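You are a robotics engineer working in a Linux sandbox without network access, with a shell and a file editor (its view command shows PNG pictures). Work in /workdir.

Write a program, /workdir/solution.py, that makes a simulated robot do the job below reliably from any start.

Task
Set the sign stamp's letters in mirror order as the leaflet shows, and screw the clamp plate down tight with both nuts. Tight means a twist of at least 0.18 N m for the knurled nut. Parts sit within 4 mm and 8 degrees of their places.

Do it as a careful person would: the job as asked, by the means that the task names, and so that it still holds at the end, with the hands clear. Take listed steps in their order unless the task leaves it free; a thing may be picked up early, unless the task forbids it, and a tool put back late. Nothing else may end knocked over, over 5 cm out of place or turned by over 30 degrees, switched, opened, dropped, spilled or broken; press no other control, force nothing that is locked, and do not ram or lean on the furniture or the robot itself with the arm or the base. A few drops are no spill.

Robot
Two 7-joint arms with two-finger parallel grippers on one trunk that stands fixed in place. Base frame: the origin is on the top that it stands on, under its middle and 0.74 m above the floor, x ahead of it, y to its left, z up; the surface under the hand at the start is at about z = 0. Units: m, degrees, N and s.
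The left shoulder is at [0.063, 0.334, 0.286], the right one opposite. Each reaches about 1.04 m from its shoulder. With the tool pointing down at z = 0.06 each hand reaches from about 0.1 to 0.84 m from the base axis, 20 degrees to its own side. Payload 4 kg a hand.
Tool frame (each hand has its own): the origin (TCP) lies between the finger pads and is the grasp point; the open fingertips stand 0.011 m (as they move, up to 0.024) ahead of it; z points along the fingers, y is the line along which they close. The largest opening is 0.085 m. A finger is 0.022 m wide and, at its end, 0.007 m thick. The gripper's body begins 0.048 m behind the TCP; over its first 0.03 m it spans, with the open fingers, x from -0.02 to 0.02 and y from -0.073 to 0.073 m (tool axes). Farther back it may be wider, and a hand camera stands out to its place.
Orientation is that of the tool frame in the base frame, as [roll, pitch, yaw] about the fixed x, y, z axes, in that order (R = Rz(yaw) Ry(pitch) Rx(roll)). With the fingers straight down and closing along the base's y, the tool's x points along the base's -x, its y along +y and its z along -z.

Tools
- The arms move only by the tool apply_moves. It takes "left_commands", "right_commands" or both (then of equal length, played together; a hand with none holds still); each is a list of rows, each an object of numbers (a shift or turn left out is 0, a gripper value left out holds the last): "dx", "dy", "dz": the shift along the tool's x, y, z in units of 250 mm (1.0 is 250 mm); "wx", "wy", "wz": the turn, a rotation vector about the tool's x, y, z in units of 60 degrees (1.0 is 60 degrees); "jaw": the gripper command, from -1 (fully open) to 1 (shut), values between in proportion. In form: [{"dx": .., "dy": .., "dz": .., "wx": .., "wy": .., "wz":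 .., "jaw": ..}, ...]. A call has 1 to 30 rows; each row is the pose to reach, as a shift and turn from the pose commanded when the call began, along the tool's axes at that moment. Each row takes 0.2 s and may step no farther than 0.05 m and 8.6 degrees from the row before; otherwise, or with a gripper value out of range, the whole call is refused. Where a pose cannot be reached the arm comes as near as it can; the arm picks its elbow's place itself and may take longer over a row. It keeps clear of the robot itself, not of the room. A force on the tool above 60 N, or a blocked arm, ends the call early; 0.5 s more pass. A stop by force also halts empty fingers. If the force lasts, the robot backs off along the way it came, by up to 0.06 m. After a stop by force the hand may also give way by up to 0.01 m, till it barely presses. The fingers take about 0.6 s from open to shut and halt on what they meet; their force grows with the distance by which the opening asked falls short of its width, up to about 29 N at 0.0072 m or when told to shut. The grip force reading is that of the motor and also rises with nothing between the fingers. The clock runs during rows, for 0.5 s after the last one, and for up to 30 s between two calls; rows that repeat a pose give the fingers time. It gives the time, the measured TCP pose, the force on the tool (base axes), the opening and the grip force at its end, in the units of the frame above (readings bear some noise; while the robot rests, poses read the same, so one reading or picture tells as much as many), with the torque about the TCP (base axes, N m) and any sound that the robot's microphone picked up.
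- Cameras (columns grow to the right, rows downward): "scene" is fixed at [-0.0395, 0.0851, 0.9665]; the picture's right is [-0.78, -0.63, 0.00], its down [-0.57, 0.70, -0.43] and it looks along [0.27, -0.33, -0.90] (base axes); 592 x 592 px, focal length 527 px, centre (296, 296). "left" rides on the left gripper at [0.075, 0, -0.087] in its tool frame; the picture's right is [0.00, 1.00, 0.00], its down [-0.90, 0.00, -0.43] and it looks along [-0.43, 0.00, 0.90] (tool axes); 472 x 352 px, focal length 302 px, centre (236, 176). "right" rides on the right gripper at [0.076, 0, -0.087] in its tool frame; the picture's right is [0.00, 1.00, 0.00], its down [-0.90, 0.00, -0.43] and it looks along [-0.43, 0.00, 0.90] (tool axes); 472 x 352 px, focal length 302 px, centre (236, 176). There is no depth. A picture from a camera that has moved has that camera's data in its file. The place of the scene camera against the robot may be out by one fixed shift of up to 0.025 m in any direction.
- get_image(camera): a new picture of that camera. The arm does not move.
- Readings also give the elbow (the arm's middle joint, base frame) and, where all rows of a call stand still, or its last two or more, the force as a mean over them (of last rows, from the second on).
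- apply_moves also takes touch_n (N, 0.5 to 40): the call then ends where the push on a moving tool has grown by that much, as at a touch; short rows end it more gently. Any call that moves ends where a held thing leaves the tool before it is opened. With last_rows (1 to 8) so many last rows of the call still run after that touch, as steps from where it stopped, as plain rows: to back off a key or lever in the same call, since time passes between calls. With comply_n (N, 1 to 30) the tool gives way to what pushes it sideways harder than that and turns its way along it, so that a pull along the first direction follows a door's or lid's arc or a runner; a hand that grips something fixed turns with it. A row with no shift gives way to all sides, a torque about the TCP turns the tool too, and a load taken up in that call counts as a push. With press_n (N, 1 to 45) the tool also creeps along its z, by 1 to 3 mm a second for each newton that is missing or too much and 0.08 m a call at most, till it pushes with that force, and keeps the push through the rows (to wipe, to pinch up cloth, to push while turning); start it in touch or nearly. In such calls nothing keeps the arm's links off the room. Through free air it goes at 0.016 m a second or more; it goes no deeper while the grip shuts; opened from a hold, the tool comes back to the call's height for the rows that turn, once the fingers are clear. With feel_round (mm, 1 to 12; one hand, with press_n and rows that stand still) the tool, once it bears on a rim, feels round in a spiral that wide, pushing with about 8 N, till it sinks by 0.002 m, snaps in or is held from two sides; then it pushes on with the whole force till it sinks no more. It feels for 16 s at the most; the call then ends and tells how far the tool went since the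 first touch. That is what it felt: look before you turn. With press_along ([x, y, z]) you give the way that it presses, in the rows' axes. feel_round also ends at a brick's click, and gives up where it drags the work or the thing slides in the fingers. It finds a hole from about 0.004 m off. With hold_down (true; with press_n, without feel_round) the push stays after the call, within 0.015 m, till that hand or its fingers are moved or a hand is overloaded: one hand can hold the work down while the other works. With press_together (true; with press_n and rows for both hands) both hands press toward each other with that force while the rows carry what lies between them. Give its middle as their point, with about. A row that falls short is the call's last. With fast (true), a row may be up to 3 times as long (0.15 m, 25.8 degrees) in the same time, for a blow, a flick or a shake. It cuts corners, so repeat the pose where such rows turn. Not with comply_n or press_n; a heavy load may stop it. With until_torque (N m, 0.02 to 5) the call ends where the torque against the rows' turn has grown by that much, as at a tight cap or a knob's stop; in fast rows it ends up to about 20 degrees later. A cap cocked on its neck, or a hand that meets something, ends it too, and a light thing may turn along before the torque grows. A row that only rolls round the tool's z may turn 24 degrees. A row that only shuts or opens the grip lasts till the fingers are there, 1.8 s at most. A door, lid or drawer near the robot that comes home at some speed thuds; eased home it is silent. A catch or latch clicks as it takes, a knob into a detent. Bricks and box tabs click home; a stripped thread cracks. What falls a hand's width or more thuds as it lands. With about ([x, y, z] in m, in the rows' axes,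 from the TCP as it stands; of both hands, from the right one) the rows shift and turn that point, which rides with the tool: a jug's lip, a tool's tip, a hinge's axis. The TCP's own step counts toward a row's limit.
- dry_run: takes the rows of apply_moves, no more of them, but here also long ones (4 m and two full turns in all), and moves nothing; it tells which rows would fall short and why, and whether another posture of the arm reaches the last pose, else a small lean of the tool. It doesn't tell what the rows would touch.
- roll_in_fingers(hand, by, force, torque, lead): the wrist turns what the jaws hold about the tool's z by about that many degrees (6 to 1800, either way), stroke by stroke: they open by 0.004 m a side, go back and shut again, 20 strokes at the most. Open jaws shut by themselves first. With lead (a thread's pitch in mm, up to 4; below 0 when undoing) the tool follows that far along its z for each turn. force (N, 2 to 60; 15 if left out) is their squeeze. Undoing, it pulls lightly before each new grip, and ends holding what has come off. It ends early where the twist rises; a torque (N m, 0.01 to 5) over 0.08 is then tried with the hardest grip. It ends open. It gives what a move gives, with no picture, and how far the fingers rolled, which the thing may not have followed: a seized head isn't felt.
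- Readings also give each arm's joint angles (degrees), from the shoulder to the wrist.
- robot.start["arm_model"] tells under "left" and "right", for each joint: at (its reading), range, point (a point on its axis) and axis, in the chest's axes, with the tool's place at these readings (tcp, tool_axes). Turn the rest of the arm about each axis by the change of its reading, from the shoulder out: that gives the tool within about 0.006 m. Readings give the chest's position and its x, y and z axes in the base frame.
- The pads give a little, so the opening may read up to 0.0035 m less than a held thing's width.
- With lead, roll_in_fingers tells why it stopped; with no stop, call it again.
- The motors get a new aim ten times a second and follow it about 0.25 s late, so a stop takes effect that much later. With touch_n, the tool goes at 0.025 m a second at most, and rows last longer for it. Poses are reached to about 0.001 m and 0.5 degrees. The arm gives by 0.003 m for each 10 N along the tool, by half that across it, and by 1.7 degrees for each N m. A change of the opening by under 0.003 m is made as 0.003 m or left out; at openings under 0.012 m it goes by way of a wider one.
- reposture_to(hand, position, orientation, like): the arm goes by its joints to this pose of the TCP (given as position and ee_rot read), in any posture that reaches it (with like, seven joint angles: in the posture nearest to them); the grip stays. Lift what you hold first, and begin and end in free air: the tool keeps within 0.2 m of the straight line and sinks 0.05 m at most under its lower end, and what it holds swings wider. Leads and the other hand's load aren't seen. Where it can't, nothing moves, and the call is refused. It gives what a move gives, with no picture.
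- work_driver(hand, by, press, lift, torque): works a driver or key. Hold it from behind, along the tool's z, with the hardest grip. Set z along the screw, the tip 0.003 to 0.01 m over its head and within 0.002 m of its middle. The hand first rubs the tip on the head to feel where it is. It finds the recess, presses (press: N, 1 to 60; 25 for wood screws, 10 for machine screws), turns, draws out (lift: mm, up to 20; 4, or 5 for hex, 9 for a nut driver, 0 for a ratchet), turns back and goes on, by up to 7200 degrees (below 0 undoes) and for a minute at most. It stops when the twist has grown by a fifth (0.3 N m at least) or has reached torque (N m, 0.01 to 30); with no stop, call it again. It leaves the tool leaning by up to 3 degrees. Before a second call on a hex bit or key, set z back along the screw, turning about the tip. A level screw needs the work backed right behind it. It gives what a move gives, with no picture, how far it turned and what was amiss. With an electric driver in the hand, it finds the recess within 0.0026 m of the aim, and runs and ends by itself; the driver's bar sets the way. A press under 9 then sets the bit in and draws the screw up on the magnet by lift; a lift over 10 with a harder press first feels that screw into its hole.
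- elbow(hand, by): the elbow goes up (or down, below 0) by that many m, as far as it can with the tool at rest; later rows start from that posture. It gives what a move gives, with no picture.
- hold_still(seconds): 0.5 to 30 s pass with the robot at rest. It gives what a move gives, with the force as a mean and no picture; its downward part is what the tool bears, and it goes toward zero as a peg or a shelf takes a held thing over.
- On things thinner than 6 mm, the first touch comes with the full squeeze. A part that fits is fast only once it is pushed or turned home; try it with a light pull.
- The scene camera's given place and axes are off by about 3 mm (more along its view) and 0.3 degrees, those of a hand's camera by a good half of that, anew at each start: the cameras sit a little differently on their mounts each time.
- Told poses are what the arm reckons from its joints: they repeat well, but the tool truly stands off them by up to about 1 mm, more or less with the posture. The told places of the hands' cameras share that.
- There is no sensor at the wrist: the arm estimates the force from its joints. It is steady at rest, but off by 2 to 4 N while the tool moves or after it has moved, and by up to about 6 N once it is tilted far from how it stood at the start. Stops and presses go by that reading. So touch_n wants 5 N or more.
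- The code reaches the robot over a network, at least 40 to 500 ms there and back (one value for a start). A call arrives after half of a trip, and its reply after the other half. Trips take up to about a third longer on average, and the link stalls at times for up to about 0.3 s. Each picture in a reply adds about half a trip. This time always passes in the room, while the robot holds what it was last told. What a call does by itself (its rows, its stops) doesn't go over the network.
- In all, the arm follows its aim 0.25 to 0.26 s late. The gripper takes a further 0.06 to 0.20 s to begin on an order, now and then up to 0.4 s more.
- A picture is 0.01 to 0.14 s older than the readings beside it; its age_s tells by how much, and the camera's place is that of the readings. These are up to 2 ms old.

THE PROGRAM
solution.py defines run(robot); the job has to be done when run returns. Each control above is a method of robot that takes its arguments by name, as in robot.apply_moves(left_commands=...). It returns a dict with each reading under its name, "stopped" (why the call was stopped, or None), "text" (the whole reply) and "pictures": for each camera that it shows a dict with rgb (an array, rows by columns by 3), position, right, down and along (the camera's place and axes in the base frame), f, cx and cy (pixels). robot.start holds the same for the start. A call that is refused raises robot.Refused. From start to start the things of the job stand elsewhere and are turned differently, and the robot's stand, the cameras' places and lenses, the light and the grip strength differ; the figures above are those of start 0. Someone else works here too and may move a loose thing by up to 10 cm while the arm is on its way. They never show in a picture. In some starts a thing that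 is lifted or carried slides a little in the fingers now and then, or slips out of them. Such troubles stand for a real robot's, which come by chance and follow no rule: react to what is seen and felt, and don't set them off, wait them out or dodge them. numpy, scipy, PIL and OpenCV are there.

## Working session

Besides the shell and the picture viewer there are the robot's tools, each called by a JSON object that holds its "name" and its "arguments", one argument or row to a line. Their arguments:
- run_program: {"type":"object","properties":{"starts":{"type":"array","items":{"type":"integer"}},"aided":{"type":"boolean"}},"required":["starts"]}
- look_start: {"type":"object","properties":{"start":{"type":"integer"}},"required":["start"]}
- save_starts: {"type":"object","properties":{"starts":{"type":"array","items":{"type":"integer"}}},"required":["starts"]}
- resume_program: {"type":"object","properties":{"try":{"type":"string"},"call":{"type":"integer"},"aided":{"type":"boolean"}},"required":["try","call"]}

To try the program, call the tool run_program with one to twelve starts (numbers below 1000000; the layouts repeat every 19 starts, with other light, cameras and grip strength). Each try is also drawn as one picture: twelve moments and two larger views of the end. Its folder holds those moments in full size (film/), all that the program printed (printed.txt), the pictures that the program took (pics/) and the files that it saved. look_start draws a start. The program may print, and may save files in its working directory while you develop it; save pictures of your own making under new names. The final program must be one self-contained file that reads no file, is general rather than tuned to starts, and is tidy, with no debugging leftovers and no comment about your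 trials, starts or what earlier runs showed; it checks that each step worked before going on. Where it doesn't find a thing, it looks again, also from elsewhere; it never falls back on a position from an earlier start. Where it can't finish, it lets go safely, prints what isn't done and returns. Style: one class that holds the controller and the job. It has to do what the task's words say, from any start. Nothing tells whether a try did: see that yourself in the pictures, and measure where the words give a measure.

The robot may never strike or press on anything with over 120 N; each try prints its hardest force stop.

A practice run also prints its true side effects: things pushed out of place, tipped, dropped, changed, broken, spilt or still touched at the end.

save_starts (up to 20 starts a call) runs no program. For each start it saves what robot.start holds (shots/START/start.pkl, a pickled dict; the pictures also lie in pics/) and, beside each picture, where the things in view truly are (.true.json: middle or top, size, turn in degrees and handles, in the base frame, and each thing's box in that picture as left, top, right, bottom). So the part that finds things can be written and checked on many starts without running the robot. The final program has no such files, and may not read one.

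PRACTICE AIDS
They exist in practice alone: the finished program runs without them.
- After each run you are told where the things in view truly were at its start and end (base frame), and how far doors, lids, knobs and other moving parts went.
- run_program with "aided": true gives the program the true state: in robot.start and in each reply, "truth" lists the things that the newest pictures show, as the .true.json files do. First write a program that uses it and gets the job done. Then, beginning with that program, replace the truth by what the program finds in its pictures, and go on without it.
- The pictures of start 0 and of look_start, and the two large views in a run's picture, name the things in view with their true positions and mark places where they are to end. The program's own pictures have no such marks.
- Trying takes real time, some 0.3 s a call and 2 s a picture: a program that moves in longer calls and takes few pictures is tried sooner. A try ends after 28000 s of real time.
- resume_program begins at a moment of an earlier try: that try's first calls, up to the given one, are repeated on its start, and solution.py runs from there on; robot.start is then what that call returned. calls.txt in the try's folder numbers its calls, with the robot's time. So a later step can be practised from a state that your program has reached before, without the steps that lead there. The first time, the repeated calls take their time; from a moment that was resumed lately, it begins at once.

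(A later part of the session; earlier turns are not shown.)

```bash
cd /workdir && cat src/10_control.py src/20_plan.py
```

```text
class SignStamp:
    """Drives both arms, finds the parts with the hand cameras and does the job."""

    def __init__(self, robot):
        self.robot = robot
        self.state = robot.start
        self.random, self.numbers = np.random.default_rng(0), itertools.count()
        self.mount = {hand: np.eye(4) for hand in SIDE}  # from each camera's told pose to its true one
        self.table_tint = {}
        self.outlines, self.bank = {}, None
        self.things = []  # each has a kind, a pose and a state: loose, held (with a grip), set (with a place on the bed), fixed or gone
        self.bed = self.plate = self.leaflet = None
        self.held = {hand: None for hand in SIDE}
        self.seen_free = np.zeros(MAP_SHAPE, bool)
        self.explained = np.zeros(MAP_SHAPE[:2], bool)
        self.roomy = [shoulder[:2] + point for shoulder in SHOULDER.values() for point in circle(0.08, 8)]
        self.clutter = None
        self.parked, self.calibrated = set(), set()
        self.barred = []  # hovers that turned out to be of no use
        self.latest = None  # the picture taken since the last move, if any

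    # ---------------------------------------------------------------- control

    def tool(self, hand):
        pose = shift(*self.state[hand + "_position"])
        pose[:3, :3] = Rotation.from_euler("xyz", self.state[hand + "_ee_rot"], degrees=True).as_matrix()
        return pose

    def opening(self, hand):
        return self.state[hand + "_gripper_width"]

    def rows(self, hand, poses):
        """Tool poses as the robot's rows, with turns that run on smoothly past half a circle."""
        steps = to_vector(inv(self.tool(hand)) @ np.asarray(poses))
        for before, spin in zip(steps[:, 3:], steps[1:, 3:]):
            other_way = spin * (1 - 360 / max(norm(spin), 1e-6))
            if norm(other_way - before) < norm(spin - before):
                spin[:] = other_way
        steps /= [0.25] * 3 + [60] * 3
        return [dict(zip(("dx", "dy", "dz", "wx", "wy", "wz"), step.tolist())) for step in steps]

    def play(self, hand, poses, opening=None, **options):
        """Runs the tool through poses; gives the reason if it did not get to the last."""
        self.parked.discard(hand)
        self.latest = None
        for first in range(0, len(poses), 30):
            rows = self.rows(hand, poses[first:first + 30])
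            if opening is not None:
                rows = [dict(row, jaw=float(np.clip(1 - 2 * opening / FULL_OPENING, -1, 1))) for row in rows]
            self.state = self.robot.apply_moves(**{hand + "_commands": rows}, **options)
            if self.state["stopped"]:
                return self.state["stopped"]
            if any("out of reach" in key for key in self.state):
                return "out of reach"
        return None

    @staticmethod
    def line(start, goal, stride):
        vector = to_vector(inv(start) @ goal)
        count = int(max(norm(vector[:3]) / stride, norm(vector[3:]) / 7)) + 1
        return np.array([start @ from_vector(vector * (k + 1) / count) for k in range(count)])

    def straight(self, hand, goal, stride=0.025, **options):
        return self.play(hand, self.line(self.tool(hand), goal, stride), **options)

    def lift(self, hand, height, **options):
        return self.straight(hand, shift(z=height) @ self.tool(hand), **options)

    def set_jaw(self, hand, opening):
        self.play(hand, [self.tool(hand)], opening)

    def can_follow(self, hand, poses):
        """Asks the robot whether its arm gets through these poses."""
        picks = np.unique(np.linspace(0, len(poses) - 1, 30).round().astype(int))
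        try:
            reply = self.robot.dry_run(**{hand + "_commands": self.rows(hand, np.asarray(poses)[picks])})
        except self.robot.Refused:
            return False
        return not any("fall short" in key for key in reply)

    def reposture(self, hand, pose):
        """Goes by the joints to a pose where the tool stands already, with the elbow straight up."""
        orientation = Rotation.from_matrix(pose[:3, :3]).as_euler("xyz", degrees=True)
        try:
            self.state = self.robot.reposture_to(hand=hand, position=pose[:3, 3].tolist(), orientation=orientation.tolist(),
                                                 like=self.joints_for(hand, pose).tolist())
        except self.robot.Refused:
            return False
        return not self.state["stopped"]

    def raise_elbow(self, hand, allowed):
        """Puts the elbow up again if it has strayed sideways by more than allowed."""
        bearing = self.to_polar(hand, self.tool(hand))[0]
        if abs((self.state[hand + "_elbow"] - SHOULDER[hand]) @ turn("z", bearing)[:3, 1]) > allowed:
            try:
                self.state = self.robot.elbow(hand=hand, by=0.3)
            except self.robot.Refused:
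                self.reposture(hand, self.tool(hand))

    # ---------------------------------------------------------------- reach and clearance

    @staticmethod
    def joints_for(hand, pose):
        """The joint angles that give a tool pose with the elbow straight up."""
        mirror = np.diag([1, SIDE[hand], 1, 1])
        pose = mirror @ pose @ mirror
        x, y, z = pose[:3, 3] - WRIST_TO_TCP * pose[:3, 2] - SHOULDER["left"]
        bend = np.arccos(np.clip((x * x + y * y + z * z - UPPER_ARM ** 2 - FOREARM ** 2) / (2 * UPPER_ARM * FOREARM), -1, 1))
        pitch = np.arctan2(np.hypot(x, y), z) - np.arctan2(FOREARM * np.sin(bend), UPPER_ARM + FOREARM * np.cos(bend))
        swing, pitch, bend = np.degrees([np.arctan2(y, x), pitch, bend])
        wrist = turn("y", -pitch - bend) @ turn("z", -swing) @ pose @ turn("z", 180)
        twist = (np.degrees(np.arctan2(wrist[1, 2], wrist[0, 2])) + 90) % 180 - 90
        wrist = turn("z", -twist) @ wrist
        nod, roll = np.degrees([np.arctan2(wrist[0, 2], wrist[2, 2]), np.arctan2(wrist[1, 0], wrist[1, 1])])
        return np.array([-swing, pitch, 0, bend, twist, nod, roll])

    @staticmethod
    def to_polar(hand, pose):
        """A tool pose as the wrist's bearing and distance from the arm's base, the height, the roll and two leans."""
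        x, y, _ = pose[:3, 3] - WRIST_TO_TCP * pose[:3, 2] - SHOULDER[hand]
        bearing = np.degrees(np.arctan2(y, x))
        local = turn("z", -bearing) @ pose @ DOWN
        axis = np.cross([0, 0, 1], local[:3, 2])
        lean = axis / max(norm(axis), 1e-9) * lean_of(local)
        roll = yaw_of(from_vector(np.r_[0, 0, 0, -lean]) @ local)
        return np.array([bearing, np.hypot(x, y), pose[2, 3], roll, lean[0], lean[1]])

    @staticmethod
    def from_polar(hand, polar):
        bearing, radius, height, roll = np.moveaxis(np.atleast_2d(polar)[:, :4], 1, 0)
        lean = np.tile(np.eye(4), (len(roll), 1, 1))
        lean[:, :3, :3] = Rotation.from_rotvec(np.radians(np.c_[np.atleast_2d(polar)[:, 4:], 0 * roll])).as_matrix()
        swing = turn("z", bearing)
        poses = swing @ lean @ turn("z", roll) @ DOWN
        poses[:, :3, 3] = SHOULDER[hand] + radius[:, None] * swing[:, :3, 0] + WRIST_TO_TCP * poses[:, :3, 2]
        poses[:, 2, 3] = height
        return poses

    @staticmethod
    def in_reach(hand, poses):
        distance = norm(poses[:, :3, 3] - WRIST_TO_TCP * poses[:, :3, 2] - SHOULDER[hand], axis=1)
        return bool(np.all((distance > WRIST_REACH[0]) & (distance < WRIST_REACH[1])))

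    def attainable(self, hand, poses):
        """Whether the arm's joints allow a short straight move through these poses."""
        if not self.in_reach(hand, poses):
            return False
        joints = self.joints_for(hand, poses[-1])
        return abs(joints[0]) < 150 and abs(joints[5]) < 112 and abs(self.to_polar(hand, poses[-1])[3]) < ROLL_RANGE

    @staticmethod
    def fingertip(opening):
        """How far the fingertips stand ahead of the TCP."""
        return 0.011 + np.sqrt(0.057 ** 2 - (min(opening, FULL_OPENING) / 2 - 0.0046) ** 2) - 0.043

    def hand_balls(self, opening):
        """Balls (x, y, z, radius) in the tool frame that together cover the hand."""
        tip, inner = self.fingertip(opening), opening / 2
        balls = [(0, 0, -0.066, 0.024), (0, 0, -0.1, 0.04), (0, 0, -0.13, 0.042), (0.05, 0, -0.115, 0.018), (0.079, 0, -0.1, 0.023)]
        balls += [(0, 0, z, 0.048) for z in (-0.17, -0.21, -0.25, -0.29)]
        balls += [(0.056, y, -0.17, 0.027) for y in (-0.026, 0, 0.026)]
        for side in (-1, 1):
            balls += [(x, side * (inner + 0.0035), tip - 0.004, 0.004) for x in (-0.007, 0, 0.007)]
            balls += [(x, side * (inner + 0.005), tip - z, 0.006) for x in (-0.005, 0.005) for z in (0.013, 0.024)]
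            balls += [(x, side * (inner + 0.009), tip - 0.037, 0.01) for x in (-0.005, 0.005)]
            balls += [(x, side * (inner + 0.018), tip - 0.055, 0.014) for x in (-0.006, 0.006)]
            balls += [(0, side * (0.4 * inner + 0.04), -0.062, 0.016), (0, side * 0.052, -0.088, 0.016)]
        return np.array(balls)

    @staticmethod
    def load_balls(kind, grip):
        if kind == "stamp":
            balls = [(x, y, 0.005, 0.006) for x in (-0.005, 0.005) for y in (-0.01, 0.01)] + [(0, 0, z, 0.013) for z in (0.015, 0.026)]
        elif kind == "nut":
            balls = [(0.008 * np.cos(a), 0.008 * np.sin(a), 0.005, 0.005) for a in np.arange(6) * np.pi / 3]
        else:
            balls = [(x, y, 0.008, 0.008) for x in np.linspace(-0.108, 0.108, 12) for y in (-0.033, -0.011, 0.011, 0.033)]
        balls = np.array(balls)
        return np.c_[carry(grip, balls[:, :3]), balls[:, 3]]

    def pose_of(self, thing):
        if thing.state == "held":
            return self.tool(thing.hand) @ thing.grip
        return self.bed.pose @ thing.place if thing.state == "set" else thing.pose

    def solids(self, things):
        return [(self.pose_of(thing) @ pose, half) for thing in things for pose, half in SOLIDS[thing.kind]]

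    def rods(self, hand, moving):
        """The mast, both arm bases and the other arm, as rods with round ends; for a later move, only a parked arm counts."""
        rods = list(MAST_RODS)
        for shoulder in SHOULDER.values():
            rods += [(shoulder * [1, 1, 0], shoulder, 0.054), (shoulder - [0, 0, 0.02], shoulder, 0.08)]
        other = self.other(hand)
        if moving or other in self.parked:
            pose, elbow = self.tool(other), self.state[other + "_elbow"]
            wrist = pose[:3, 3] - WRIST_TO_TCP * pose[:3, 2]
            rods += [(SHOULDER[other], elbow, 0.065), (elbow, wrist, 0.065), (wrist, pose[:3, 3] - 0.06 * pose[:3, 2], 0.095)]
        return rods

    @staticmethod
    def other(hand):
        return "left" if hand == "right" else "right"

    def gaps(self, hand, poses, balls, ignore=(), moving=False):
        """For each tool pose, the least gap between the balls and everything known to stand about.

        Unrecognised clutter is known only by a generous hull, so a slight overlap with it still counts as a small gap.
        """
        points, radii = carry(np.asarray(poses), balls[:, :3]), balls[:, 3]
        low, high = points.min(axis=(0, 1)) - 0.09, points.max(axis=(0, 1)) + 0.09
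        gap = np.minimum(points[..., 2] - radii + 0.012, 0.04)
        about = [thing for thing in self.things if thing.state not in ("held", "gone") and not any(thing is one for one in ignore)]
        for pose, half in self.solids(about) + [MAST_BOX]:
            if norm(np.clip(pose[:3, 3], low, high) - pose[:3, 3]) < norm(half):
                beyond = abs((points - pose[:3, 3]) @ pose[:3, :3]) - half
                gap = np.minimum(gap, norm(np.maximum(beyond, 0), axis=-1) + np.minimum(beyond.max(axis=-1), 0) - radii)
        for start, end, radius in self.rods(hand, moving):
            offset, axis = points - start, np.subtract(end, start)
            along = np.clip(offset @ axis / (axis @ axis), 0, 1)
            gap = np.minimum(gap, norm(offset - along[..., None] * axis, axis=-1) - radius - radii)
        if self.clutter is not None:
            cells = np.moveaxis((points - MAP_CORNER) / MAP_CELL - 0.5, -1, 0)
            free = ndimage.map_coordinates(self.clutter, cells, order=1, mode="nearest") - radii
            gap = np.minimum(gap, np.maximum(free, 0.003 + 0.06 * free))
        return gap.min(axis=1)

    # ---------------------------------------------------------------- travel

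    def sweep(self, hand, stops):
        """Poses, one a row, that swing about the arm's base through stops in polar form."""
        poses = []
        for start, end in zip(stops, stops[1:]):
            probe = self.from_polar(hand, np.linspace(start, end, 9))
            steps = to_vector(inv(probe[:-1]) @ probe[1:])
            count = int(8 * max(norm(steps[:, :3], axis=1).max() / 0.044, norm(steps[:, 3:], axis=1).max() / 8.0)) + 1
            poses.extend(self.from_polar(hand, np.linspace(start, end, count + 1)[1:]))
        return np.array(poses)

    def routes(self, hand, goal, opening):
        """Ways to the goal that keep the hand and its load clear, the shorter and safer first."""
        here, load = self.tool(hand), self.held[hand]
        start, end = self.to_polar(hand, here), self.to_polar(hand, goal)
        wound = -SIDE[hand] * self.state[hand + "_joint angles"][6]
        if abs(start[3]) > 140 and abs(wound) > 60 and start[3] * wound < 0:
            start[3] += 360 * np.sign(wound)
        balls = np.vstack([self.hand_balls(width) for width in {self.opening(hand), opening or self.opening(hand)}]
                          + ([self.load_balls(load.kind, load.grip)] if load else []))
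        ends = self.gaps(hand, [here, goal], balls, moving=True) - 0.002
        detours = [[start, end]]
        for size in np.linspace(0.15, 1, 90):
            vias = np.array([start, end]) + np.sort(self.random.uniform(-0.6, 0.6, 2)).clip(0)[::-1, None] * np.array([end - start, start - end])
            vias += size * self.random.uniform(-1, 1, (2, 6)) * [18, 0.14, 0, 50, 0, 0]
            vias[:, 2] += size * self.random.uniform(0, 0.25)
            vias[:, 3] = vias[:, 3].clip(-ROLL_RANGE, ROLL_RANGE)
            vias[:, 4:] *= self.random.uniform(1 - size, 1)
            detours.append([start, *vias, end])
        tight = []
        for stops in detours:
            poses = self.sweep(hand, stops)
            if self.in_reach(hand, poses[len(poses) // 8:]):
                probes = np.concatenate([poses, (poses + np.concatenate([[here], poses[:-1]])) / 2])
                gaps = self.gaps(hand, probes, balls, moving=True)
                wanted = [gap + 0.1 * norm(probes[:, :3, 3] - pose[:3, 3], axis=1) for gap, pose in zip(ends, (here, goal))]
                lack = (np.min(wanted, axis=0).clip(max=0.011) - gaps).max()
                if lack <= 0:
                    yield poses
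                elif gaps.min() > min(0.001, *ends):
                    tight.append((lack, poses))
        yield from (poses for _, poses in sorted(tight, key=lambda way: way[0]))

    def cramped(self, hand):
        """Whether a straying elbow might meet the wall behind the leaflet."""
        return self.leaflet is None or WALL_BEHIND - carry(inv(self.leaflet.pose), [SHOULDER[hand]])[0, 1] < UPPER_ARM + 0.03

    def travel(self, hand, goal, opening=None, onward=None):
        """Takes the hand through free air to the goal, provided that it could go straight on from there to onward."""
        if self.other(hand) not in self.parked:
            self.park(self.other(hand))
        return self.fly(hand, goal, opening, onward)

    def fly(self, hand, goal, opening=None, onward=None):
        allowed, leg = (0.06, 7) if self.cramped(hand) else (0.2, 29)
        for attempt in range(2):
            self.raise_elbow(hand, allowed)
            ways = list(itertools.islice(self.routes(hand, goal, opening), 1 + attempt))
            if not ways or (attempt and not self.reposture(hand, self.tool(hand))):
                return False
            for poses in ways:
                if self.can_follow(hand, poses if onward is None else [*poses, onward]):
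                    for first in range(0, len(poses), leg):
                        if self.play(hand, [*poses[first:first + leg], poses[first:first + leg][-1]], opening):
                            return False
                        self.raise_elbow(hand, allowed)
                    return True
        return False

    def park(self, hand):
        """Stands a hand high on its own side, out of the other's way."""
        roll, balls = np.clip(self.to_polar(hand, self.tool(hand))[3], -100, 100), self.hand_balls(FULL_OPENING)
        poses = [self.from_polar(hand, [SIDE[hand] * bearing, radius, CRUISE, spin, 0, 0])[0]
                 for bearing in (42, 70, 100, 15, -15) for radius in (0.26, 0.17) for spin in (roll, 0, 100, -100)]
        for pose in sorted(poses, key=lambda pose: -min(self.gaps(hand, [pose], balls)[0], 0.02))[:6]:
            if self.fly(hand, pose):
                break
        self.parked.add(hand)
```

```bash
cd /workdir && cat src/30_look.py src/35_find.py
```

```text
    # ---------------------------------------------------------------- pictures

    def look(self, camera):
        self.latest = self.view_of(camera, self.robot.get_image(camera=camera)["pictures"][camera])
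        return self.latest

    def view_of(self, camera, picture):
        """A picture with its camera's data and its pixels sorted by colour, judged against the green of the table."""
        told = shift(*picture["position"])
        told[:3, :3] = Rotation.from_matrix(np.transpose([picture["right"], picture["down"], picture["along"]])).as_matrix()
        rgb = np.asarray(picture["rgb"], np.float32)
        red, green, blue = np.moveaxis(np.log(cv2.GaussianBlur(rgb, (0, 0), 0.8) + 4), -1, 0)
        warm, cool = red - green, blue - green
        lit = (green > 4.2) & (np.maximum(red, green) < 5.45)
        self.learn_tint(camera, warm[lit], cool[lit])
        tint = self.table_tint.get(camera, (0, -0.03, -0.18))
        warm, cool = warm - tint[1], cool - tint[2]
        table = (warm > -0.07) & (warm + 0.4 * abs(cool) < 0.085) & (cool < 0.07) & (green > 3.3)
        light = green - (np.percentile(green[table], 70) if table.mean() > 0.03 else 4.95)
        grey = (cool > 0.045) & (warm < 0.22) & (warm > -0.03)
        r, g, b = np.moveaxis(rgb * np.exp([-tint[1], 0, -tint[2]]).astype(np.float32), -1, 0)
        view = SimpleNamespace(
            number=next(self.numbers), camera=camera, told=told, focal=picture["f"], centre=np.array([picture["cx"], picture["cy"]]), size=rgb.shape[1::-1],
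            table=table, bright=grey & (light > -0.38), dark=grey & (light < -0.25),
            paper=(warm > 0.1) & (warm < 0.25) & (cool > -0.09) & (cool < 0.08) & (light > -0.45),
            wood=(warm > 0.13) & (warm < 0.42) & (cool < -0.07) & (cool > -0.48),
            brass=(warm > -0.05) & (warm < 0.75) & (cool < -0.12 - 1.35 * np.clip(warm, 0.05, 0.35)) | (light > 0.28) & (green > 5.3),
            redness=np.clip((r - 1.3 * g - 0.5 * np.maximum(0.7 * g - b, 0)) / (r + 12), 0, 0.5),
            signal=np.dstack([(r + g + b) / 3, 1.6 * (r - g), 0.9 * (g - b)]), fingers=[])
        if camera in SIDE:
            view.tool, opening = self.tool(camera), self.opening(camera)
            tip = self.fingertip(opening)
            for side in (-1, 1):
                near = side * opening / 2
                parts = [box((-0.012, 0.012), (near - side * 0.0005, near + side * 0.011), (tip - 0.04, tip + 0.001)),
                         box((-0.016, 0.016), (near + side * 0.003, near + side * 0.024), (tip - 0.06, tip - 0.032)),
                         box((-0.021, 0.021), (near * 0.5 + side * 0.004, side * 0.075), (-0.1, tip - 0.05))]
                view.fingers += [(view.tool @ pose, half) for pose, half in parts]
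        return view

    def learn_tint(self, camera, warm, cool):
        """Takes the greenest common colour of a camera's pictures as that of the table."""
        counts = ndimage.uniform_filter(np.histogram2d(warm, cool, 45, [(-0.3, 0.15), (-0.45, 0.0)])[0], 3) * 9
        peaks = np.argwhere((counts == ndimage.maximum_filter(counts, 7)) & (counts > 3000))
        if len(peaks):
            i, j = peaks[0]
            near = (abs(warm + 0.295 - 0.01 * i) < 0.03) & (abs(cool + 0.445 - 0.01 * j) < 0.04)
            found, known = (near.sum(), np.median(warm[near]), np.median(cool[near])), self.table_tint.get(camera)
            if known is None or found[1] < known[1] - 0.05 or (found[0] > known[0] and found[1] < known[1] + 0.05):
                self.table_tint[camera] = found

    def eye(self, view):
        return view.told @ self.mount.get(view.camera, np.eye(4))

    def project(self, view, points, eye=None):
        eye = self.eye(view) if eye is None else eye
        local = (np.asarray(points) - eye[:3, 3]) @ eye[:3, :3]
        return view.centre + view.focal * local[..., :2] / np.maximum(local[..., 2:], 1e-4)

    def on_level(self, view, pixel, height):
        """Where the ray through a pixel meets a level plane."""
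        eye = self.eye(view)
        ray = eye[:3, :3] @ np.r_[(np.asarray(pixel) - view.centre) / view.focal, 1]
        return eye[:3, 3] + ray * (height - eye[2, 3]) / min(ray[2], -1e-3)

    def pixel_size(self, view, point):
        return norm(self.eye(view)[:3, 3] - point) / view.focal

    @staticmethod
    def sample(layer, pixels, smooth=cv2.INTER_LINEAR):
        """The values of a picture layer at rows and columns of pixel places; zero outside it."""
        places = np.clip(pixels - 0.5, -9, 9999).astype(np.float32)
        return cv2.remap(layer.astype(np.float32, copy=False), places[..., 0], places[..., 1], smooth)

    def in_sight(self, view, points, boxes=(), border=3):
        """Which points lie inside the picture and behind neither the fingers nor these boxes."""
        pixels, eye = self.project(view, points), self.eye(view)[:3, 3]
        seen = np.all((pixels > border) & (pixels < np.subtract(view.size, border)), axis=-1)
        for pose, half in (*view.fingers, *boxes):
            start, ray = (points - pose[:3, 3]) @ pose[:3, :3], (eye - points) @ pose[:3, :3] + 1e-9
            near, far = (1e-4 - half - start) / ray, (half - 1e-4 - start) / ray
            seen &= np.minimum(near, far).max(axis=-1).clip(min=0) >= np.maximum(near, far).min(axis=-1).clip(max=1)
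        return seen

    # ---------------------------------------------------------------- fitting a part's edges

    @staticmethod
    def prism(corners, bottom, top, spacing, role="solid"):
        """Points on the edges of an upright prism, whose corners run with the solid on their left.

        A row holds the point, the edge's direction, the normals of the two faces that meet there, the offset to the
        edge across the wall, and a role: 1 for a pocket, whose rim shows only above a wall in sight, 2 for a glyph.
        """
        corners, up, mark = np.array(corners, float), np.array([0, 0, 1.0]), {"pocket": 1, "glyph": 2}.get(role, 0)
        sides = np.c_[np.roll(corners, -1, axis=0) - corners, np.zeros(len(corners))]
        along = sides / norm(sides, axis=1, keepdims=True)
        outward, rows = np.cross(along, up), []
        for k, corner in enumerate(corners):
            count = max(int(norm(sides[k]) / spacing), 1)
            for point in np.r_[corner, 0] + sides[k] * (np.arange(count)[:, None] + 0.5) / count:
                rows.append(np.r_[point + top * up, along[k], outward[k], up, (bottom - top) * up, mark])
                if role != "rim":
                    rows.append(np.r_[point + bottom * up, along[k], outward[k], -up, (top - bottom) * up, mark])
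            if role == "solid" and len(corners) == 4:
                for height in np.arange(bottom + spacing, top - spacing / 2, spacing):
                    rows.append(np.r_[corner, height, up, outward[k], outward[k - 1], 0, 0, 0, mark])
        return np.array(rows)

    def outline(self, kind, glyph=None):
        """The edge points of a kind of part, in its own frame."""
        if (kind, glyph) not in self.outlines:
            if kind == "stamp":
                foot = self.prism(oblong(STAMP_WIDTH, FOOT_DEPTH), 0, FOOT_TOP, 0.002)
                parts = [foot[(foot[:, 2] < FOOT_TOP) | (abs(foot[:, 1]) > STAMP_DEPTH / 2)]]
                body = self.prism(oblong(STAMP_WIDTH, STAMP_DEPTH), FOOT_TOP, STAMP_BODY, 0.002)
                parts += [body[body[:, 2] > FOOT_TOP]]
                parts += [self.prism(ring, STAMP_BODY, STAMP_TOP, 0.0015, "glyph") for ring in self.glyph_rings(glyph)]
            elif kind == "nut":
                parts = [self.prism(circle(NUT_RADIUS - 0.0003, 36), 0, NUT_THICK, 1),
                         self.prism(circle(NUT_BORE, 24)[::-1], 0, NUT_THICK, 1, "rim")]
            elif kind == "bed":
                parts = [self.prism(oblong(BED_LENGTH, BED_WIDTH), 0, BED_TOP, 0.004)]
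                parts += [self.prism(oblong(POCKET_LENGTH, POCKET_WIDTH, y)[::-1], POCKET_FLOOR, BED_TOP, 0.004, "pocket") for y, _ in ROWS]
            else:
                parts = [self.prism(oblong(PLATE_LENGTH, PLATE_WIDTH), 0, PLATE_THICK, 0.004)]
                parts += [self.prism(oblong(WINDOW_LENGTH, WINDOW_WIDTH, y)[::-1], 0, PLATE_THICK, 0.004, "window") for y, _ in ROWS]
            self.outlines[kind, glyph] = np.vstack(parts)
        return self.outlines[kind, glyph]

    @staticmethod
    def glyph_rings(glyph):
        return [np.array(ring.split(), float).reshape(-1, 2) * 1e-4 for ring in GLYPHS.get(glyph, ())]

    def match_edges(self, view, edges, pose, reach, boxes):
        """For the edge points in sight: the points, the pixels where the picture shows them, the directions across, and how clearly."""
        ray = carry(inv(pose), [self.eye(view)[:3, 3]]) - edges[:, :3]
        wall, face = (ray * edges[:, 6:9]).sum(axis=1) > 0, (ray * edges[:, 9:12]).sum(axis=1) > 0
        points, role = carry(pose, edges[:, :3]), edges[:, 15]
        pixels = self.project(view, points)
        along = self.project(view, points + 1e-4 * edges[:, 3:6] @ pose[:3, :3].T) - pixels
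        along /= norm(along, axis=1, keepdims=True) + 1e-12
        across = along[:, ::-1] * [-1, 1]
        width = abs(((self.project(view, points + edges[:, 12:15] @ pose[:3, :3].T) - pixels) * across).sum(axis=1))
        plain = ~(wall & (width < 2.5) & (edges[:, 14] != 0))
        keep = np.select([role == 2, role == 1], [wall != face, wall & plain], (wall | face) & plain) & self.in_sight(view, points, boxes)
        pixels, along, across, role = pixels[keep], along[keep], across[keep], role[keep]
        if not keep.any():
            return edges[keep, :3], pixels, across, np.zeros(0)
        steps = np.arange(-reach - 1, reach + 1.01, 0.5)
        places = pixels[:, None] + steps[:, None] * across[:, None]
        profile = sum(self.sample(view.signal, places + k * along[:, None], cv2.INTER_CUBIC) for k in (-0.8, 0, 0.8)) / 3
        slope = profile[:, 2:] - profile[:, :-2]
        slope = np.where(role[:, None] == 2, norm(slope[..., :2], axis=2), norm(slope, axis=2))
        peaks = (slope[:, 1:-1] >= slope[:, :-2]) & (slope[:, 1:-1] > slope[:, 2:])
        merit = peaks * slope[:, 1:-1] * np.exp(-0.7 * (steps[2:-2] / reach) ** 2)
        best, each = merit.argmax(axis=1) + 1, np.arange(len(pixels))
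        before, top, after = slope[each, best - 1], slope[each, best], slope[each, best + 1]
        offset = steps[best + 1] + np.clip(0.25 * (before - after) / np.minimum(before - 2 * top + after, -1e-6), -0.5, 0.5)
        clarity = np.clip((top / (3 + 0.04 * profile[each, best + 1, 0]) - 0.6), 0, 1) * (merit.max(axis=1) > 0)
        return edges[keep, :3], pixels + offset[:, None] * across, across, clarity

    def fit(self, views, thing, guess, spread, reaches=(5, 3, 2, 1.5), others=(), calibrate=False):
        """Moves a part from a guessed pose, by about spread in each of its six freedoms, till its edges lie on those in the views.

        Gives the pose, the share of edge points that found an edge, and their number. With calibrate, the camera's mount is fitted too.
        """
        edges, camera = self.outline(thing.kind, getattr(thing, "glyph", None)), views[0].camera
        scale = np.r_[np.maximum(spread, 1e-7), [0.003, 0.003, 0.005, 0.3, 0.3, 0.3] * calibrate]
        mount, guessed = self.mount[camera], np.zeros(len(scale))

        def posed(values):
            return guess @ from_vector(values[:6] * scale[:6])

        def errors(values, matches):
            pose, change = posed(values), from_vector(values[6:] * scale[6:]) if calibrate else None
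            return np.concatenate([
                ((self.project(view, carry(pose, points), view.told @ mount @ change if calibrate else None) - pixels) * across).sum(axis=1)
                for view, (points, pixels, across, _) in zip(views, matches)])

        for reach in reaches:
            pose = posed(guessed)
            boxes = [*others, *[(pose @ part, half) for part, half in OPAQUE["stamp"] if thing.kind == "stamp"]]
            matches = [self.match_edges(view, edges, pose, reach, boxes) for view in views]
            clarity = np.concatenate([match[3] for match in matches])
            if len(clarity) < 12:
                return guess, 0.0, len(clarity)
            for tolerance in (0.6 * reach, 0.4 * reach, 0.3 * reach):
                error = errors(guessed, matches)
                slopes = np.array([errors(guessed + step, matches) - error for step in 1e-3 * np.eye(len(scale))]) / 1e-3
                weighted = slopes * clarity / (1 + (error / tolerance) ** 2) ** 2
                guessed -= np.linalg.solve(weighted @ slopes.T + np.eye(len(scale)), weighted @ error + guessed)
            if calibrate:
                self.mount[camera] = mount @ from_vector(guessed[6:] * scale[6:])
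        return posed(guessed), float(np.mean(clarity * (abs(errors(guessed, matches)) < 1))), len(clarity)

    # ---------------------------------------------------------------- finding things

    @staticmethod
    def grid(middle, count, step):
        """A level square of points about a middle, with x along the columns and y along the rows."""
        offsets = (np.arange(count) - (count - 1) / 2) * step
        return np.stack(np.broadcast_arrays(offsets[None], offsets[:, None], 0.0), axis=-1) + middle

    def blobs(self, view, mask, height, least, most):
        """The patches of a mask, clear of known things, whose area at that height lies in a range: each one's middle and pixels."""
        _, labels, stats, middles = cv2.connectedComponentsWithStats(mask.astype(np.uint8))
        eye, hidden = self.eye(view), self.solids(self.known(state=("held", "set", "fixed")))
        for k in np.flatnonzero(stats[1:, 4] > 12) + 1:
            point = self.on_level(view, middles[k] + 0.5, height)
            depth = (point - eye[:3, 3]) @ eye[:3, 2]
            area = stats[k, 4] * depth ** 3 / (view.focal ** 2 * (eye[2, 3] - height))
            if least < area < most and depth < 0.6 and self.in_sight(view, self.grid(point, 2, 0.013), hidden).all():
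                yield point, labels == k

    def share(self, view, mask, points, hidden=()):
        """The share of the points in sight that a mask covers; zero if most are out of sight."""
        seen = self.in_sight(view, points, hidden)
        return self.sample(mask, self.project(view, points[seen])[None]).mean() if seen.mean() > 0.4 else 0.0

    def table_round(self, view, pose, radius):
        return self.share(view, view.table, carry(pose, np.c_[circle(radius, 40), np.full(40, radius - 0.018)]))

    def glyph_bank(self):
        """Each glyph at each turn: its name and turn, where its stamp stands from its middle of area, and a small picture."""
        if self.bank is None:
            names, offsets, pictures = [], [], []
            for glyph, yaw in itertools.product(GLYPHS, range(0, 360, 5)):
                rings = [ring @ turn("z", yaw)[:2, :2].T for ring in self.glyph_rings(glyph)]
                fine = cv2.fillPoly(np.zeros((256, 256), np.uint8), [np.int32(ring / PATCH_STEP * 8 + 128) for ring in rings], 255)
                middle = np.argwhere(fine).mean(axis=0)[::-1]
                fine = cv2.getRectSubPix(fine, (256, 256), tuple(middle.tolist()))
                picture = cv2.GaussianBlur(cv2.resize(fine, (32, 32), interpolation=cv2.INTER_AREA).astype(float), (0, 0), 0.8)
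                names.append((glyph, yaw))
                offsets.append((127.5 - middle) * PATCH_STEP / 8)
                pictures.append(unit(picture.ravel() - picture.mean()))
            self.bank = names, np.array(offsets), np.array(pictures)
        return self.bank

    def likeness(self, view, glyph, pose):
        """How well the red in a picture agrees with a raised glyph on a stamp at this pose, from -1 to 1."""
        pixels = self.project(view, carry(pose, [[0, 0, STAMP_TOP]]))[0]
        half = int(0.0135 / self.pixel_size(view, pose[:3, 3] + STAMP_TOP * pose[:3, 2])) + 1
        corner = np.round(pixels) - half

        def drawn(rings, height):
            rings = [self.project(view, carry(pose, np.c_[ring, np.full(len(ring), height)])) for ring in rings]
            return cv2.fillPoly(np.zeros((8 * half, 8 * half), np.uint8), [np.int32((ring - corner) * 64 - 8) for ring in rings], 1, shift=4)

        fine = np.max([drawn(self.glyph_rings(glyph), height) for height in np.linspace(STAMP_BODY, STAMP_TOP, 4)], axis=0)
        face = drawn([oblong(STAMP_WIDTH + 0.001, STAMP_DEPTH + 0.001)], STAMP_TOP - 0.001)[2::4, 2::4] > 0
        wanted = cv2.GaussianBlur(cv2.resize(fine.astype(float), (2 * half, 2 * half), interpolation=cv2.INTER_AREA), (0, 0), 0.7)[face]
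        seen = self.sample(view.redness, self.grid(np.r_[corner + half, 0], 2 * half, 1)[..., :2])[face]
        return float(unit(wanted - wanted.mean()) @ unit(seen - seen.mean()))

    def stamps_in(self, view):
        """The stamps that stand on the table in a picture."""
        names, offsets, pictures = self.glyph_bank()
        for point, pixels in self.blobs(view, view.redness > 0.13, STAMP_TOP - 0.001, 3e-5, 3.6e-4):
            redness = view.redness * cv2.dilate(pixels.astype(np.uint8), np.ones((5, 5)))
            for _ in range(2):
                points = self.grid(point, 32, PATCH_STEP)
                patch = self.sample(redness, self.project(view, points))
                point = np.average(points.reshape(-1, 3), axis=0, weights=patch.ravel() + 1e-9)
            scores = pictures @ unit(patch.ravel() - patch.mean())
            rounds = scores.reshape(len(GLYPHS), -1)
            peaks = np.flatnonzero((rounds == ndimage.maximum_filter1d(rounds, 9, mode="wrap")) & (rounds > max(0.72, scores.max() - 0.07)))
            peaks = [k for k in peaks[np.argsort(-scores[peaks])] if names[k][0] not in SAME_UPSIDE_DOWN or names[k][1] < 180]
            readings = []
            for k in peaks[:5]:
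                stamp = self.sighting(view, "stamp", flat(*point[:2] + offsets[k], names[k][1]), level(0.001, 4), (2.5, 1.5), names[k][0])
                readings.append((self.likeness(view, stamp.glyph, stamp.pose), stamp))
            like, stamp = max(readings, key=lambda reading: reading[0] + 0.2 * reading[1].support, default=(0, None))
            if like > 0.8 and stamp.support > 0.65 and self.table_round(view, stamp.pose, 0.034) > 0.25:
                yield stamp

    def nuts_in(self, view):
        """The nuts that lie on the table in a picture."""
        brass = ndimage.binary_fill_holes(cv2.morphologyEx(view.brass.astype(np.uint8), cv2.MORPH_CLOSE, np.ones((3, 3))))
        for point, pixels in self.blobs(view, brass, 0.7 * NUT_THICK, 2.5e-4, 1.1e-3):
            reach = 0.003 / self.pixel_size(view, point)
            nut = self.sighting(view, "nut", shift(*point[:2]), level(0.003, 0), (reach, reach / 2 + 1, 1.5))
            if nut.support > 0.6 and self.table_round(view, nut.pose, 0.024) > 0.4 and (view.redness[pixels] > 0.35).mean() < 0.1:
                yield nut

    def sighting(self, view, kind, guess, spread, reaches, glyph=None, others=()):
        """A thing as a picture shows it near a guessed pose."""
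        thing = SimpleNamespace(kind=kind, glyph=glyph, state="loose", blur=self.pixel_size(view, guess[:3, 3]), seen_in=view.number)
        thing.pose, thing.support, thing.evidence = self.fit([view], thing, guess, spread, reaches, others)
        return thing

    def best_place(self, view, kind):
        """Where a large part's pattern suits a picture best, and how well, from 0 to 1."""
        height, colours, oblongs = PATTERNS[kind]
        points = self.grid((0.3, 0, height), 330, 0.004)
        votes = sum(weight * getattr(view, colour) for colour, weight in colours.items()) - 1.0 * view.table
        votes = self.sample(votes, self.project(view, points))
        best = (0.0, np.eye(4))
        for yaw in range(-180, 180 if kind == "leaflet" else 0, 4):
            x, y, _ = np.moveaxis(abs(self.grid((0, 0, 0), 121, 0.004) @ turn("z", yaw)[:3, :3] - np.array(oblongs)[:, None, None, 3:] * [0, 1, 0]), -1, 0)
            kernel = sum(weight * (x[k] < length / 2) * (y[k] < width / 2) for k, (weight, length, width, _) in enumerate(oblongs))
            inside, around = (cv2.filter2D(votes, -1, np.float32(part / part.sum()), borderType=cv2.BORDER_CONSTANT) for part in (kernel > 0, kernel < 0))
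            scores = np.sqrt(inside.clip(min=0) * (-around).clip(min=0))
            if kind == "leaflet":
                scores *= points @ turn("z", yaw)[:3, 1] > 0.25  # it faces the robot
            if scores.max() > best[0]:
                best = (float(scores.max()), flat(*points[np.unravel_index(scores.argmax(), scores.shape)][:2], yaw))
        return best

    def slab_in(self, view, kind):
        """The bed or the plate, if a picture shows enough of it; its y axis points away from the robot."""
        score, pose = self.best_place(view, kind)
        if score < 0.3:
            return None
        reach = 0.006 / self.pixel_size(view, pose[:3, 3])
        slab = self.sighting(view, kind, pose @ shift(z=PLATE_ON_REST * (kind == "plate")), level(0.005, 3), (reach, reach * 0.6, 3, 2, 2))
        ends = carry(slab.pose, [(x, y, 0.01) for x in (-0.06, 0.06, -0.115, 0.115) for y in (-0.02, 0.02)])
        return slab if slab.support > 0.55 and self.in_sight(view, ends).sum() >= 6 else None
```

```bash
cd /workdir && cat src/37_track.py src/40_grasp.py
```

```text
    # ---------------------------------------------------------------- keeping track of the table

    def known(self, kind=None, state=("loose",), glyph=None):
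        return [thing for thing in self.things if thing.state in state and kind in (None, thing.kind) and glyph in (None, thing.glyph)]

    def chart(self, view, margin=2):
        """Marks as free the air through which a picture shows the bare table, and measures the distances to all the rest."""
        bare = cv2.erode(view.table.astype(np.uint8), np.ones((2 * margin + 1,) * 2))
        self.seen_free |= self.sample(bare, self.project(view, MAP_POINTS).reshape(-1, MAP_SHAPE[2], 2)).reshape(MAP_SHAPE) > 0.5
        floor = MAP_POINTS[:, :, 0]
        for pose, half in self.solids([thing for thing in self.known(state=("loose", "fixed")) if thing is not self.leaflet]) + [MAST_BOX]:
            self.explained |= np.all(abs((floor - pose[:3, 3] * [1, 1, 0]) @ pose[:3, :3]) < half + 0.018, axis=-1)
        for x, y, _ in (*SHOULDER.values(), (0, 0, 0)):
            self.explained |= norm(floor[..., :2] - (x, y), axis=-1) < 0.1
        if self.leaflet:
            x, y, _ = np.moveaxis(carry(inv(self.leaflet.pose), floor), -1, 0)
            slope = (abs(x) < LEAFLET_WIDTH / 2 + 0.02) & (y > -0.03) & (y < WALL_BEHIND)
        else:
            slope = False
        table = ndimage.binary_opening(self.seen_free[..., 0], np.ones((3, 3)))
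        corners = np.vstack([np.argwhere(table), (np.array(self.roomy) - MAP_CORNER[:2]) / MAP_CELL])
        over_table = cv2.fillConvexPoly(np.zeros(MAP_SHAPE[:2], np.uint8), cv2.convexHull(np.int32(corners[:, ::-1])), 1) > 0
        lowest = np.where(self.seen_free.any(axis=2), self.seen_free.argmax(axis=2), MAP_SHAPE[2])
        lowest[over_table] = lowest[over_table].clip(max=round(TALLEST / MAP_CELL))
        lowest[self.explained | slope] = 0
        taken = np.arange(MAP_SHAPE[2]) < lowest[..., None]
        self.clutter = np.where(taken, 0.5 - ndimage.distance_transform_edt(taken), ndimage.distance_transform_edt(~taken) - 0.5) * MAP_CELL

    def note_leaflet(self, view):
        if self.leaflet is None or (self.leaflet.support < 0.85 and not self.calibrated):
            score, pose = self.best_place(view, "leaflet")
            if score > (self.leaflet.support if self.leaflet else 0.5):
                self.leaflet = self.replace(self.leaflet, SimpleNamespace(kind="leaflet", glyph=None, state="fixed", pose=pose, support=score))

    def replace(self, old, new):
        if old is not None:
            old.state = "gone"
        if new is not None:
            self.things.append(new)
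        return new

    def note_slabs(self, view):
        """Looks for the bed and the plate if their places aren't known."""
        if self.bed is None:
            self.bed = self.replace(None, self.slab_in(view, "bed"))
            if self.bed:
                self.bed.state = "fixed"
        if self.plate is None:
            self.plate = self.replace(None, self.slab_in(view, "plate"))
            if self.plate and not self.known("rest", ("fixed",)):
                self.things.append(SimpleNamespace(kind="rest", glyph=None, state="fixed", pose=self.plate.pose @ shift(z=-PLATE_ON_REST)))

    def note_loose(self, view):
        """Brings the loose things up to date: new ones are added, missing ones struck off, and sharper sightings replace older ones."""
        found = [*self.stamps_in(view), *self.nuts_in(view)]
        for thing in self.known():
            twins = [new for new in found if new.kind == thing.kind and apart(new.pose, thing.pose) < 0.016]
            found = [new for new in found if not any(new is twin for twin in twins)]
            inside = np.vstack([carry(pose, np.c_[circle(0.4, 6), np.zeros(6)] * half) for pose, half in self.solids([thing])])
            near = self.pixel_size(view, thing.pose[:3, 3]) < SHARP and self.in_sight(view, inside).mean() > 0.5
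            if twins:
                if twins[0].blur < max(thing.blur, SHARP) or apart(twins[0].pose, thing.pose) > 0.008:
                    vars(thing).update(vars(twins[0]))
            elif thing.kind != "plate" and self.share(view, view.table, inside) > 0.7:
                thing.state = "gone"
            elif near:
                again = self.sighting(view, thing.kind, thing.pose, [0.004, 0.004, 0, 0, 0, 3], (9, 6, 4, 2, 1.5), thing.glyph)
                if again.support > 0.65 and again.evidence > 30:
                    vars(thing).update(vars(again))
        self.things += found

    def observe(self, hand):
        view = self.look(hand)
        self.note_leaflet(view)
        self.note_slabs(view)
        self.note_loose(view)
        self.chart(view)
        return view

    def lookouts(self, hand, scatter):
        """Poses, in clear air, from which a hand overlooks its side of the table; scatter moves them about."""
        balls = self.hand_balls(FULL_OPENING)
        for bearing, radius in LOOKOUTS:
            bearing, roll = np.array([bearing, 0]) + scatter * self.random.uniform(-1, 1, 2) * [20, 100]
            for shrink, height in itertools.product((1, 0.8, 0.6, 0.4), (0.27 - 0.05 * scatter, CRUISE)):
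                pose = self.from_polar(hand, [SIDE[hand] * bearing, max(radius * shrink, 0.1), height, roll, 0, 0])[0]
                pose = pose @ shift(z=-WRIST_TO_TCP) @ turn("y", 12) @ shift(z=WRIST_TO_TCP)
                if self.attainable(hand, pose[None]) and self.gaps(hand, [pose], balls)[0] > 0.015:
                    yield pose
                    break

    def survey(self, enough=lambda: False, scatter=0):
        """Looks over the table with each empty hand, till it has seen enough."""
        for hand in sorted(SIDE, key=lambda hand: hand in self.parked):
            for pose in self.lookouts(hand, scatter) if self.held[hand] is None else ():
                if enough():
                    return
                if self.travel(hand, pose, FULL_OPENING):
                    self.observe(hand)

    def search(self, wanted, name):
        """Gives what wanted() finds among the known things, after looking for it from more and more places if need be."""
        for scatter in (0, 1, 1):
            if not wanted():
                self.survey(wanted, scatter)
        if not wanted():
            raise RuntimeError(f"{name} cannot be found")
        return wanted()

    def calibrate(self, hand):
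        """Measures how a hand's camera sits on its mount, from pictures of the bed at several rolls."""
        balls, views = self.hand_balls(FULL_OPENING), []
        polar = self.to_polar(hand, shift(*self.search(lambda: self.bed, "the type bed").pose[:2, 3], 0.17) @ DOWN)
        polar[1], first = np.clip(polar[1], 0.25, 0.66), 1 if self.to_polar(hand, self.tool(hand))[3] > 0 else -1
        for roll in (110, 0, -110):
            for polar[3] in first * (roll + np.array([0, 25, -25, 50, -50])):
                pose = self.from_polar(hand, polar)
                if self.gaps(hand, pose, balls)[0] > 0.011 and self.travel(hand, pose[0], FULL_OPENING):
                    self.raise_elbow(hand, 0.03)
                    views.append(self.observe(hand))
                    break
        if len(views) > 1:
            others, mount = self.solids(self.known(state=("set",))), self.mount[hand]
            pose, support, _ = self.fit(views, self.bed, self.bed.pose, level(0.005, 3), (8, 6, 4, 3, 2, 2, 1.5, 1.5), others, calibrate=True)
            if support > 0.6:
                self.bed.pose = pose
                self.calibrated.add(hand)
                return
            self.mount[hand] = mount
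            self.bed = self.replace(self.bed, None)

    def get_ready(self):
        """Gets to know the table, and the mounts of both cameras."""
        for hand in SIDE:
            self.roomy += list(carry(self.tool(hand), self.hand_balls(FULL_OPENING)[:, :3])[:, :2])
        for camera, picture in self.robot.start["pictures"].items():
            view = self.view_of(camera, picture)
            if camera in SIDE:
                self.note_leaflet(view)
            self.chart(view, 2 if camera in SIDE else 14)
        for hand in SIDE:
            self.lift(hand, max(CRUISE - self.tool(hand)[2, 3], 0))
        self.survey()
        for hand in ("right", "left") * 3:
            if hand not in self.calibrated:
                self.calibrate(hand)
        if not self.calibrated:
            raise RuntimeError("the type bed cannot be measured")

    # ---------------------------------------------------------------- taking things and putting them down

    @staticmethod
    def grip(height, spin, tilt=0.0, aside=0.0):
        """A thing's pose in the tool frame when the middle of the pads lies at this height on it."""
        return inv(shift(aside, 0, height) @ turn("z", spin) @ turn("y", tilt) @ DOWN @ shift(z=-0.012))

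    def grips(self, thing, fitting):
        """The grips on a thing: those that suit its place on the bed, or else all that will serve to move it."""
        if thing.kind == "plate":
            return [self.grip(0.0, spin) for spin in (0, 180)]
        if thing.kind == "nut":
            tilts = (0,) if fitting else (0, 20, -20, 35, -35, 50, -50)
            return [self.grip(0.0145 + 0.00004 * abs(tilt), spin, tilt) for spin in range(0, 360, 30) for tilt in tilts]
        if fitting:
            return [self.grip(0.029, spin, aside=0.002) for spin in (0, 180)]
        return [self.grip(0.029, spin, tilt) for spin in (0, 90, 180, 270) for tilt in (0, 20, -20, 35, -35, 50, -50)]

    @staticmethod
    def width(kind, grip):
        """How wide a thing is between the pads."""
        if kind == "stamp":
            return STAMP_DEPTH if abs(grip[1, 1]) > 0.7 else STAMP_WIDTH
        return PLATE_WIDTH if kind == "plate" else 2 * NUT_RADIUS - 0.001

    def room(self, hand, pose, back, balls, ignore):
        """The least gap on a straight move between a tool pose and another; negative if the arm cannot make it."""
        poses = self.line(back, pose, 0.012)
        return self.gaps(hand, poses, balls, ignore).min() if self.attainable(hand, np.array([back, *poses])) else -1.0

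    def ways(self, thing, place=None):
        """The ways of taking a thing, each with its cost; with a place on the bed, only those that get it there."""
        flips = (0, 180) if place is not None and thing.glyph in SAME_UPSIDE_DOWN else (0,)
        on_bed = [self.bed, *self.known(state=("set",))]
        for hand, flip, grip in itertools.product(sorted(self.calibrated), flips, self.grips(thing, place is not None)):
            grasp = thing.pose @ turn("z", flip) @ inv(grip)
            hover, opening = grasp @ shift(z=-HOVER[thing.kind]), min(self.width(thing.kind, grip) + 0.014, FULL_OPENING)
            if any(hand == barred[0] and self.alike(hover, barred[1]) for barred in self.barred):
                continue
            balls = self.hand_balls(opening)
            gap = self.room(hand, grasp, hover, balls, [thing, *self.known("rest", ("fixed",))] if thing.kind == "plate" else [thing])
            if place is not None and thing.kind != "nut" and gap > 0:
                goal = self.bed.pose @ place @ inv(grip)
                gap = min(gap, self.room(hand, goal, shift(z=0.07) @ goal, balls, [thing, *on_bed]))
            if gap > (0.002 if place is not None and thing.kind != "plate" else 0.0):
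                step = to_vector(inv(self.tool(hand)) @ hover)
                cost = norm(step[:3]) + norm(step[3:]) / 600 + 0.3 * (hand in self.parked) + 0.1 * self.cramped(hand)
                cost += lean_of(grasp @ DOWN) / 100 + 0.3 * (grasp[2, 0] < -0.1) + 100 * max(0.008 - gap, 0)
                cost += 2 * (thing.kind == "nut" and self.cramped(hand)) - 9 * self.in_view(hand, thing, hover)
                yield SimpleNamespace(thing=thing, hand=hand, grip=grip, flip=flip, grasp=grasp, hover=hover, opening=opening, cost=cost)

    @staticmethod
    def alike(first, second):
        step = to_vector(inv(first) @ second)
        return norm(step[:3]) < 0.012 and norm(step[3:]) < 16

    def in_view(self, hand, thing, hover):
        """Whether the hand stands at this hover and has just seen the thing from there."""
        return self.latest is not None and thing.seen_in == self.latest.number and self.alike(self.tool(hand), hover)

    def holds(self, hand):
        """Whether the hand still has its load; a lost one is struck off, to be sought again."""
        load = self.held[hand]
        if load is not None and abs(self.opening(hand) - self.width(load.kind, load.grip)) > 0.006:
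            load.state, self.held[hand] = "gone", None
            if load is self.plate:
                self.plate = None
        return self.held[hand] is not None

    def take(self, way):
        """Goes down from the hover, shuts the fingers on the thing and comes back with it."""
        hand, thing = way.hand, way.thing
        self.straight(hand, way.grasp @ shift(z=-0.04), opening=way.opening)
        self.straight(hand, way.grasp, stride=0.004, touch_n=TOUCH + 2)
        if norm(self.tool(hand)[:3, 3] - way.grasp[:3, 3]) < 0.003:
            thing.grip = inv(self.tool(hand)) @ thing.pose @ turn("z", way.flip)
            thing.grip[1, :3], thing.grip[1, 3] = way.grip[1, :3], 0.0
            thing.grip[:3, :3] = way.grip[:3, :3]
            self.set_jaw(hand, 0.0)
            thing.state, thing.hand, self.held[hand] = "held", hand, thing
            if not self.holds(hand):
                self.set_jaw(hand, way.opening)
        self.straight(hand, way.grasp @ shift(z=-0.012), stride=0.006)
        self.straight(hand, way.hover, stride=0.015)
        return self.holds(hand)

    def fetch(self, kind, glyph, place):
        """Gets a thing into a hand, in a grip that suits its place on the bed, by way of a clear spot if need be. Gives the hand."""
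        self.barred = []
        for _ in range(24):
            things = self.search(lambda: self.known(kind, glyph=glyph), f"the {glyph + ' ' if glyph else ''}{kind}")
            ways = [way for thing in things for way in self.ways(thing, place)]
            direct = bool(ways)
            way = min(ways or (way for thing in things for way in self.ways(thing)), key=lambda way: way.cost, default=None)
            if way is None:
                for thing in things:
                    self.forget(thing)
                self.barred = []
            elif not self.in_view(way.hand, way.thing, way.hover):
                if not self.travel(way.hand, way.hover, way.opening, way.grasp) or self.observe(way.hand).number != way.thing.seen_in:
                    self.barred.append((way.hand, way.hover))
            elif self.take(way):
                if direct:
                    return way.hand
                self.put_aside(way.hand, place)
        raise RuntimeError(f"the {glyph + ' ' if glyph else ''}{kind} cannot be taken")

    def forget(self, thing):
        thing.state = "gone"
        if thing is self.plate:
            self.plate = None

    def measure_grip(self, view, hand):
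        """Finds from a picture how the load really sits in the fingers, where it may have slid or swung."""
        load, tool = self.held[hand], self.tool(hand)
        closing = abs(load.grip[1, :3])
        spread, pads = np.r_[0.002 - 0.0015 * closing, 0.5 + 2 * closing], shift(z=0.012)
        pose, support, _ = self.fit([view], load, tool @ load.grip, spread, (6, 4, 2.5, 1.5))
        if support < 0.7:
            for x, z, swing in itertools.product((0, -0.005, 0.005), (0, 0.005, 0.01), (0, -10, 10, -22, 22)):
                guess = tool @ pads @ shift(x, 0, z) @ turn("y", swing) @ inv(pads) @ load.grip
                pose, support = max((pose, support), self.fit([view], load, guess, 1.5 * spread, (8, 5, 3, 2, 1.5))[:2], key=lambda fit: fit[1])
        if support > 0.45:
            load.grip = inv(tool) @ pose
        return support > 0.45

    def lower(self, hand, pose, beyond=0.001):
        """Lowers the load to a pose till it touches; gives how far above the pose it stayed."""
        load = self.held[hand]
        goal = pose @ inv(load.grip)
        self.straight(hand, shift(z=-beyond) @ goal, stride=0.003, touch_n=TOUCH)
        return self.tool(hand)[2, 3] - goal[2, 3]

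    def let_go(self, hand, play=0.007):
        """Opens the fingers a little and backs away along them."""
        load = self.held[hand]
        load.pose, load.state, self.held[hand] = self.pose_of(load), "loose", None
        self.set_jaw(hand, min(self.width(load.kind, load.grip) + play, FULL_OPENING))
        start = self.tool(hand)
        self.straight(hand, start @ shift(z=-0.03), stride=0.008)
        self.straight(hand, start @ shift(z=-HOVER[load.kind]))

    def clear_spots(self, hand, place):
        """Poses for the load on the bare table, nearest first, from which it could be taken on to its place."""
        load, here = self.held[hand], self.tool(hand)
        balls = np.vstack([self.hand_balls(self.width(load.kind, load.grip) + 0.014), self.load_balls(load.kind, load.grip)])
        bare = ndimage.binary_erosion(self.seen_free[..., 0], np.ones((7, 7) if load.kind != "plate" else (21, 21)))
        spots = MAP_POINTS[::2, ::2, 0][bare[::2, ::2]] * [1, 1, 0]
        for spot in spots[np.argsort(norm(spots - here[:3, 3], axis=1) + 0.5 * norm(spots - (self.bed or load).pose[:3, 3], axis=1))]:
            if all(apart(shift(*spot), thing.pose) > 0.07 for thing in self.known()):
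                for spin in (0, 45, -45, 90, -90, 180):
                    pose = flat(*spot[:2], yaw_of(self.pose_of(load)) + spin)
                    goal, there = pose @ inv(load.grip), SimpleNamespace(**dict(vars(load), pose=pose, state="loose"))
                    if self.room(hand, goal, goal @ shift(z=-0.06), balls, ()) > 0.01 and (place is None or any(self.ways(there, place))):
                        yield pose
                        break

    def put_aside(self, hand, place=None):
        """Stands the load upright on a clear spot of the table."""
        for pose in itertools.islice(self.clear_spots(hand, place), 6):
            load = self.held[hand]
            goal = pose @ inv(load.grip)
            arrived = self.travel(hand, shift(z=0.06) @ goal, onward=goal)
            if not self.holds(hand):
                return
            if arrived:
                self.measure_grip(self.observe(hand), hand)
                if all(apart(pose, thing.pose) > 0.06 for thing in self.known()):
                    self.straight(hand, shift(z=0.025) @ pose @ inv(load.grip))
                    self.lower(hand, pose, 0.003)
                    if self.holds(hand):
                        self.let_go(hand, 0.012)
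                        self.observe(hand)
                    return
        raise RuntimeError(f"there is no clear spot for the {self.held[hand].kind}")
```

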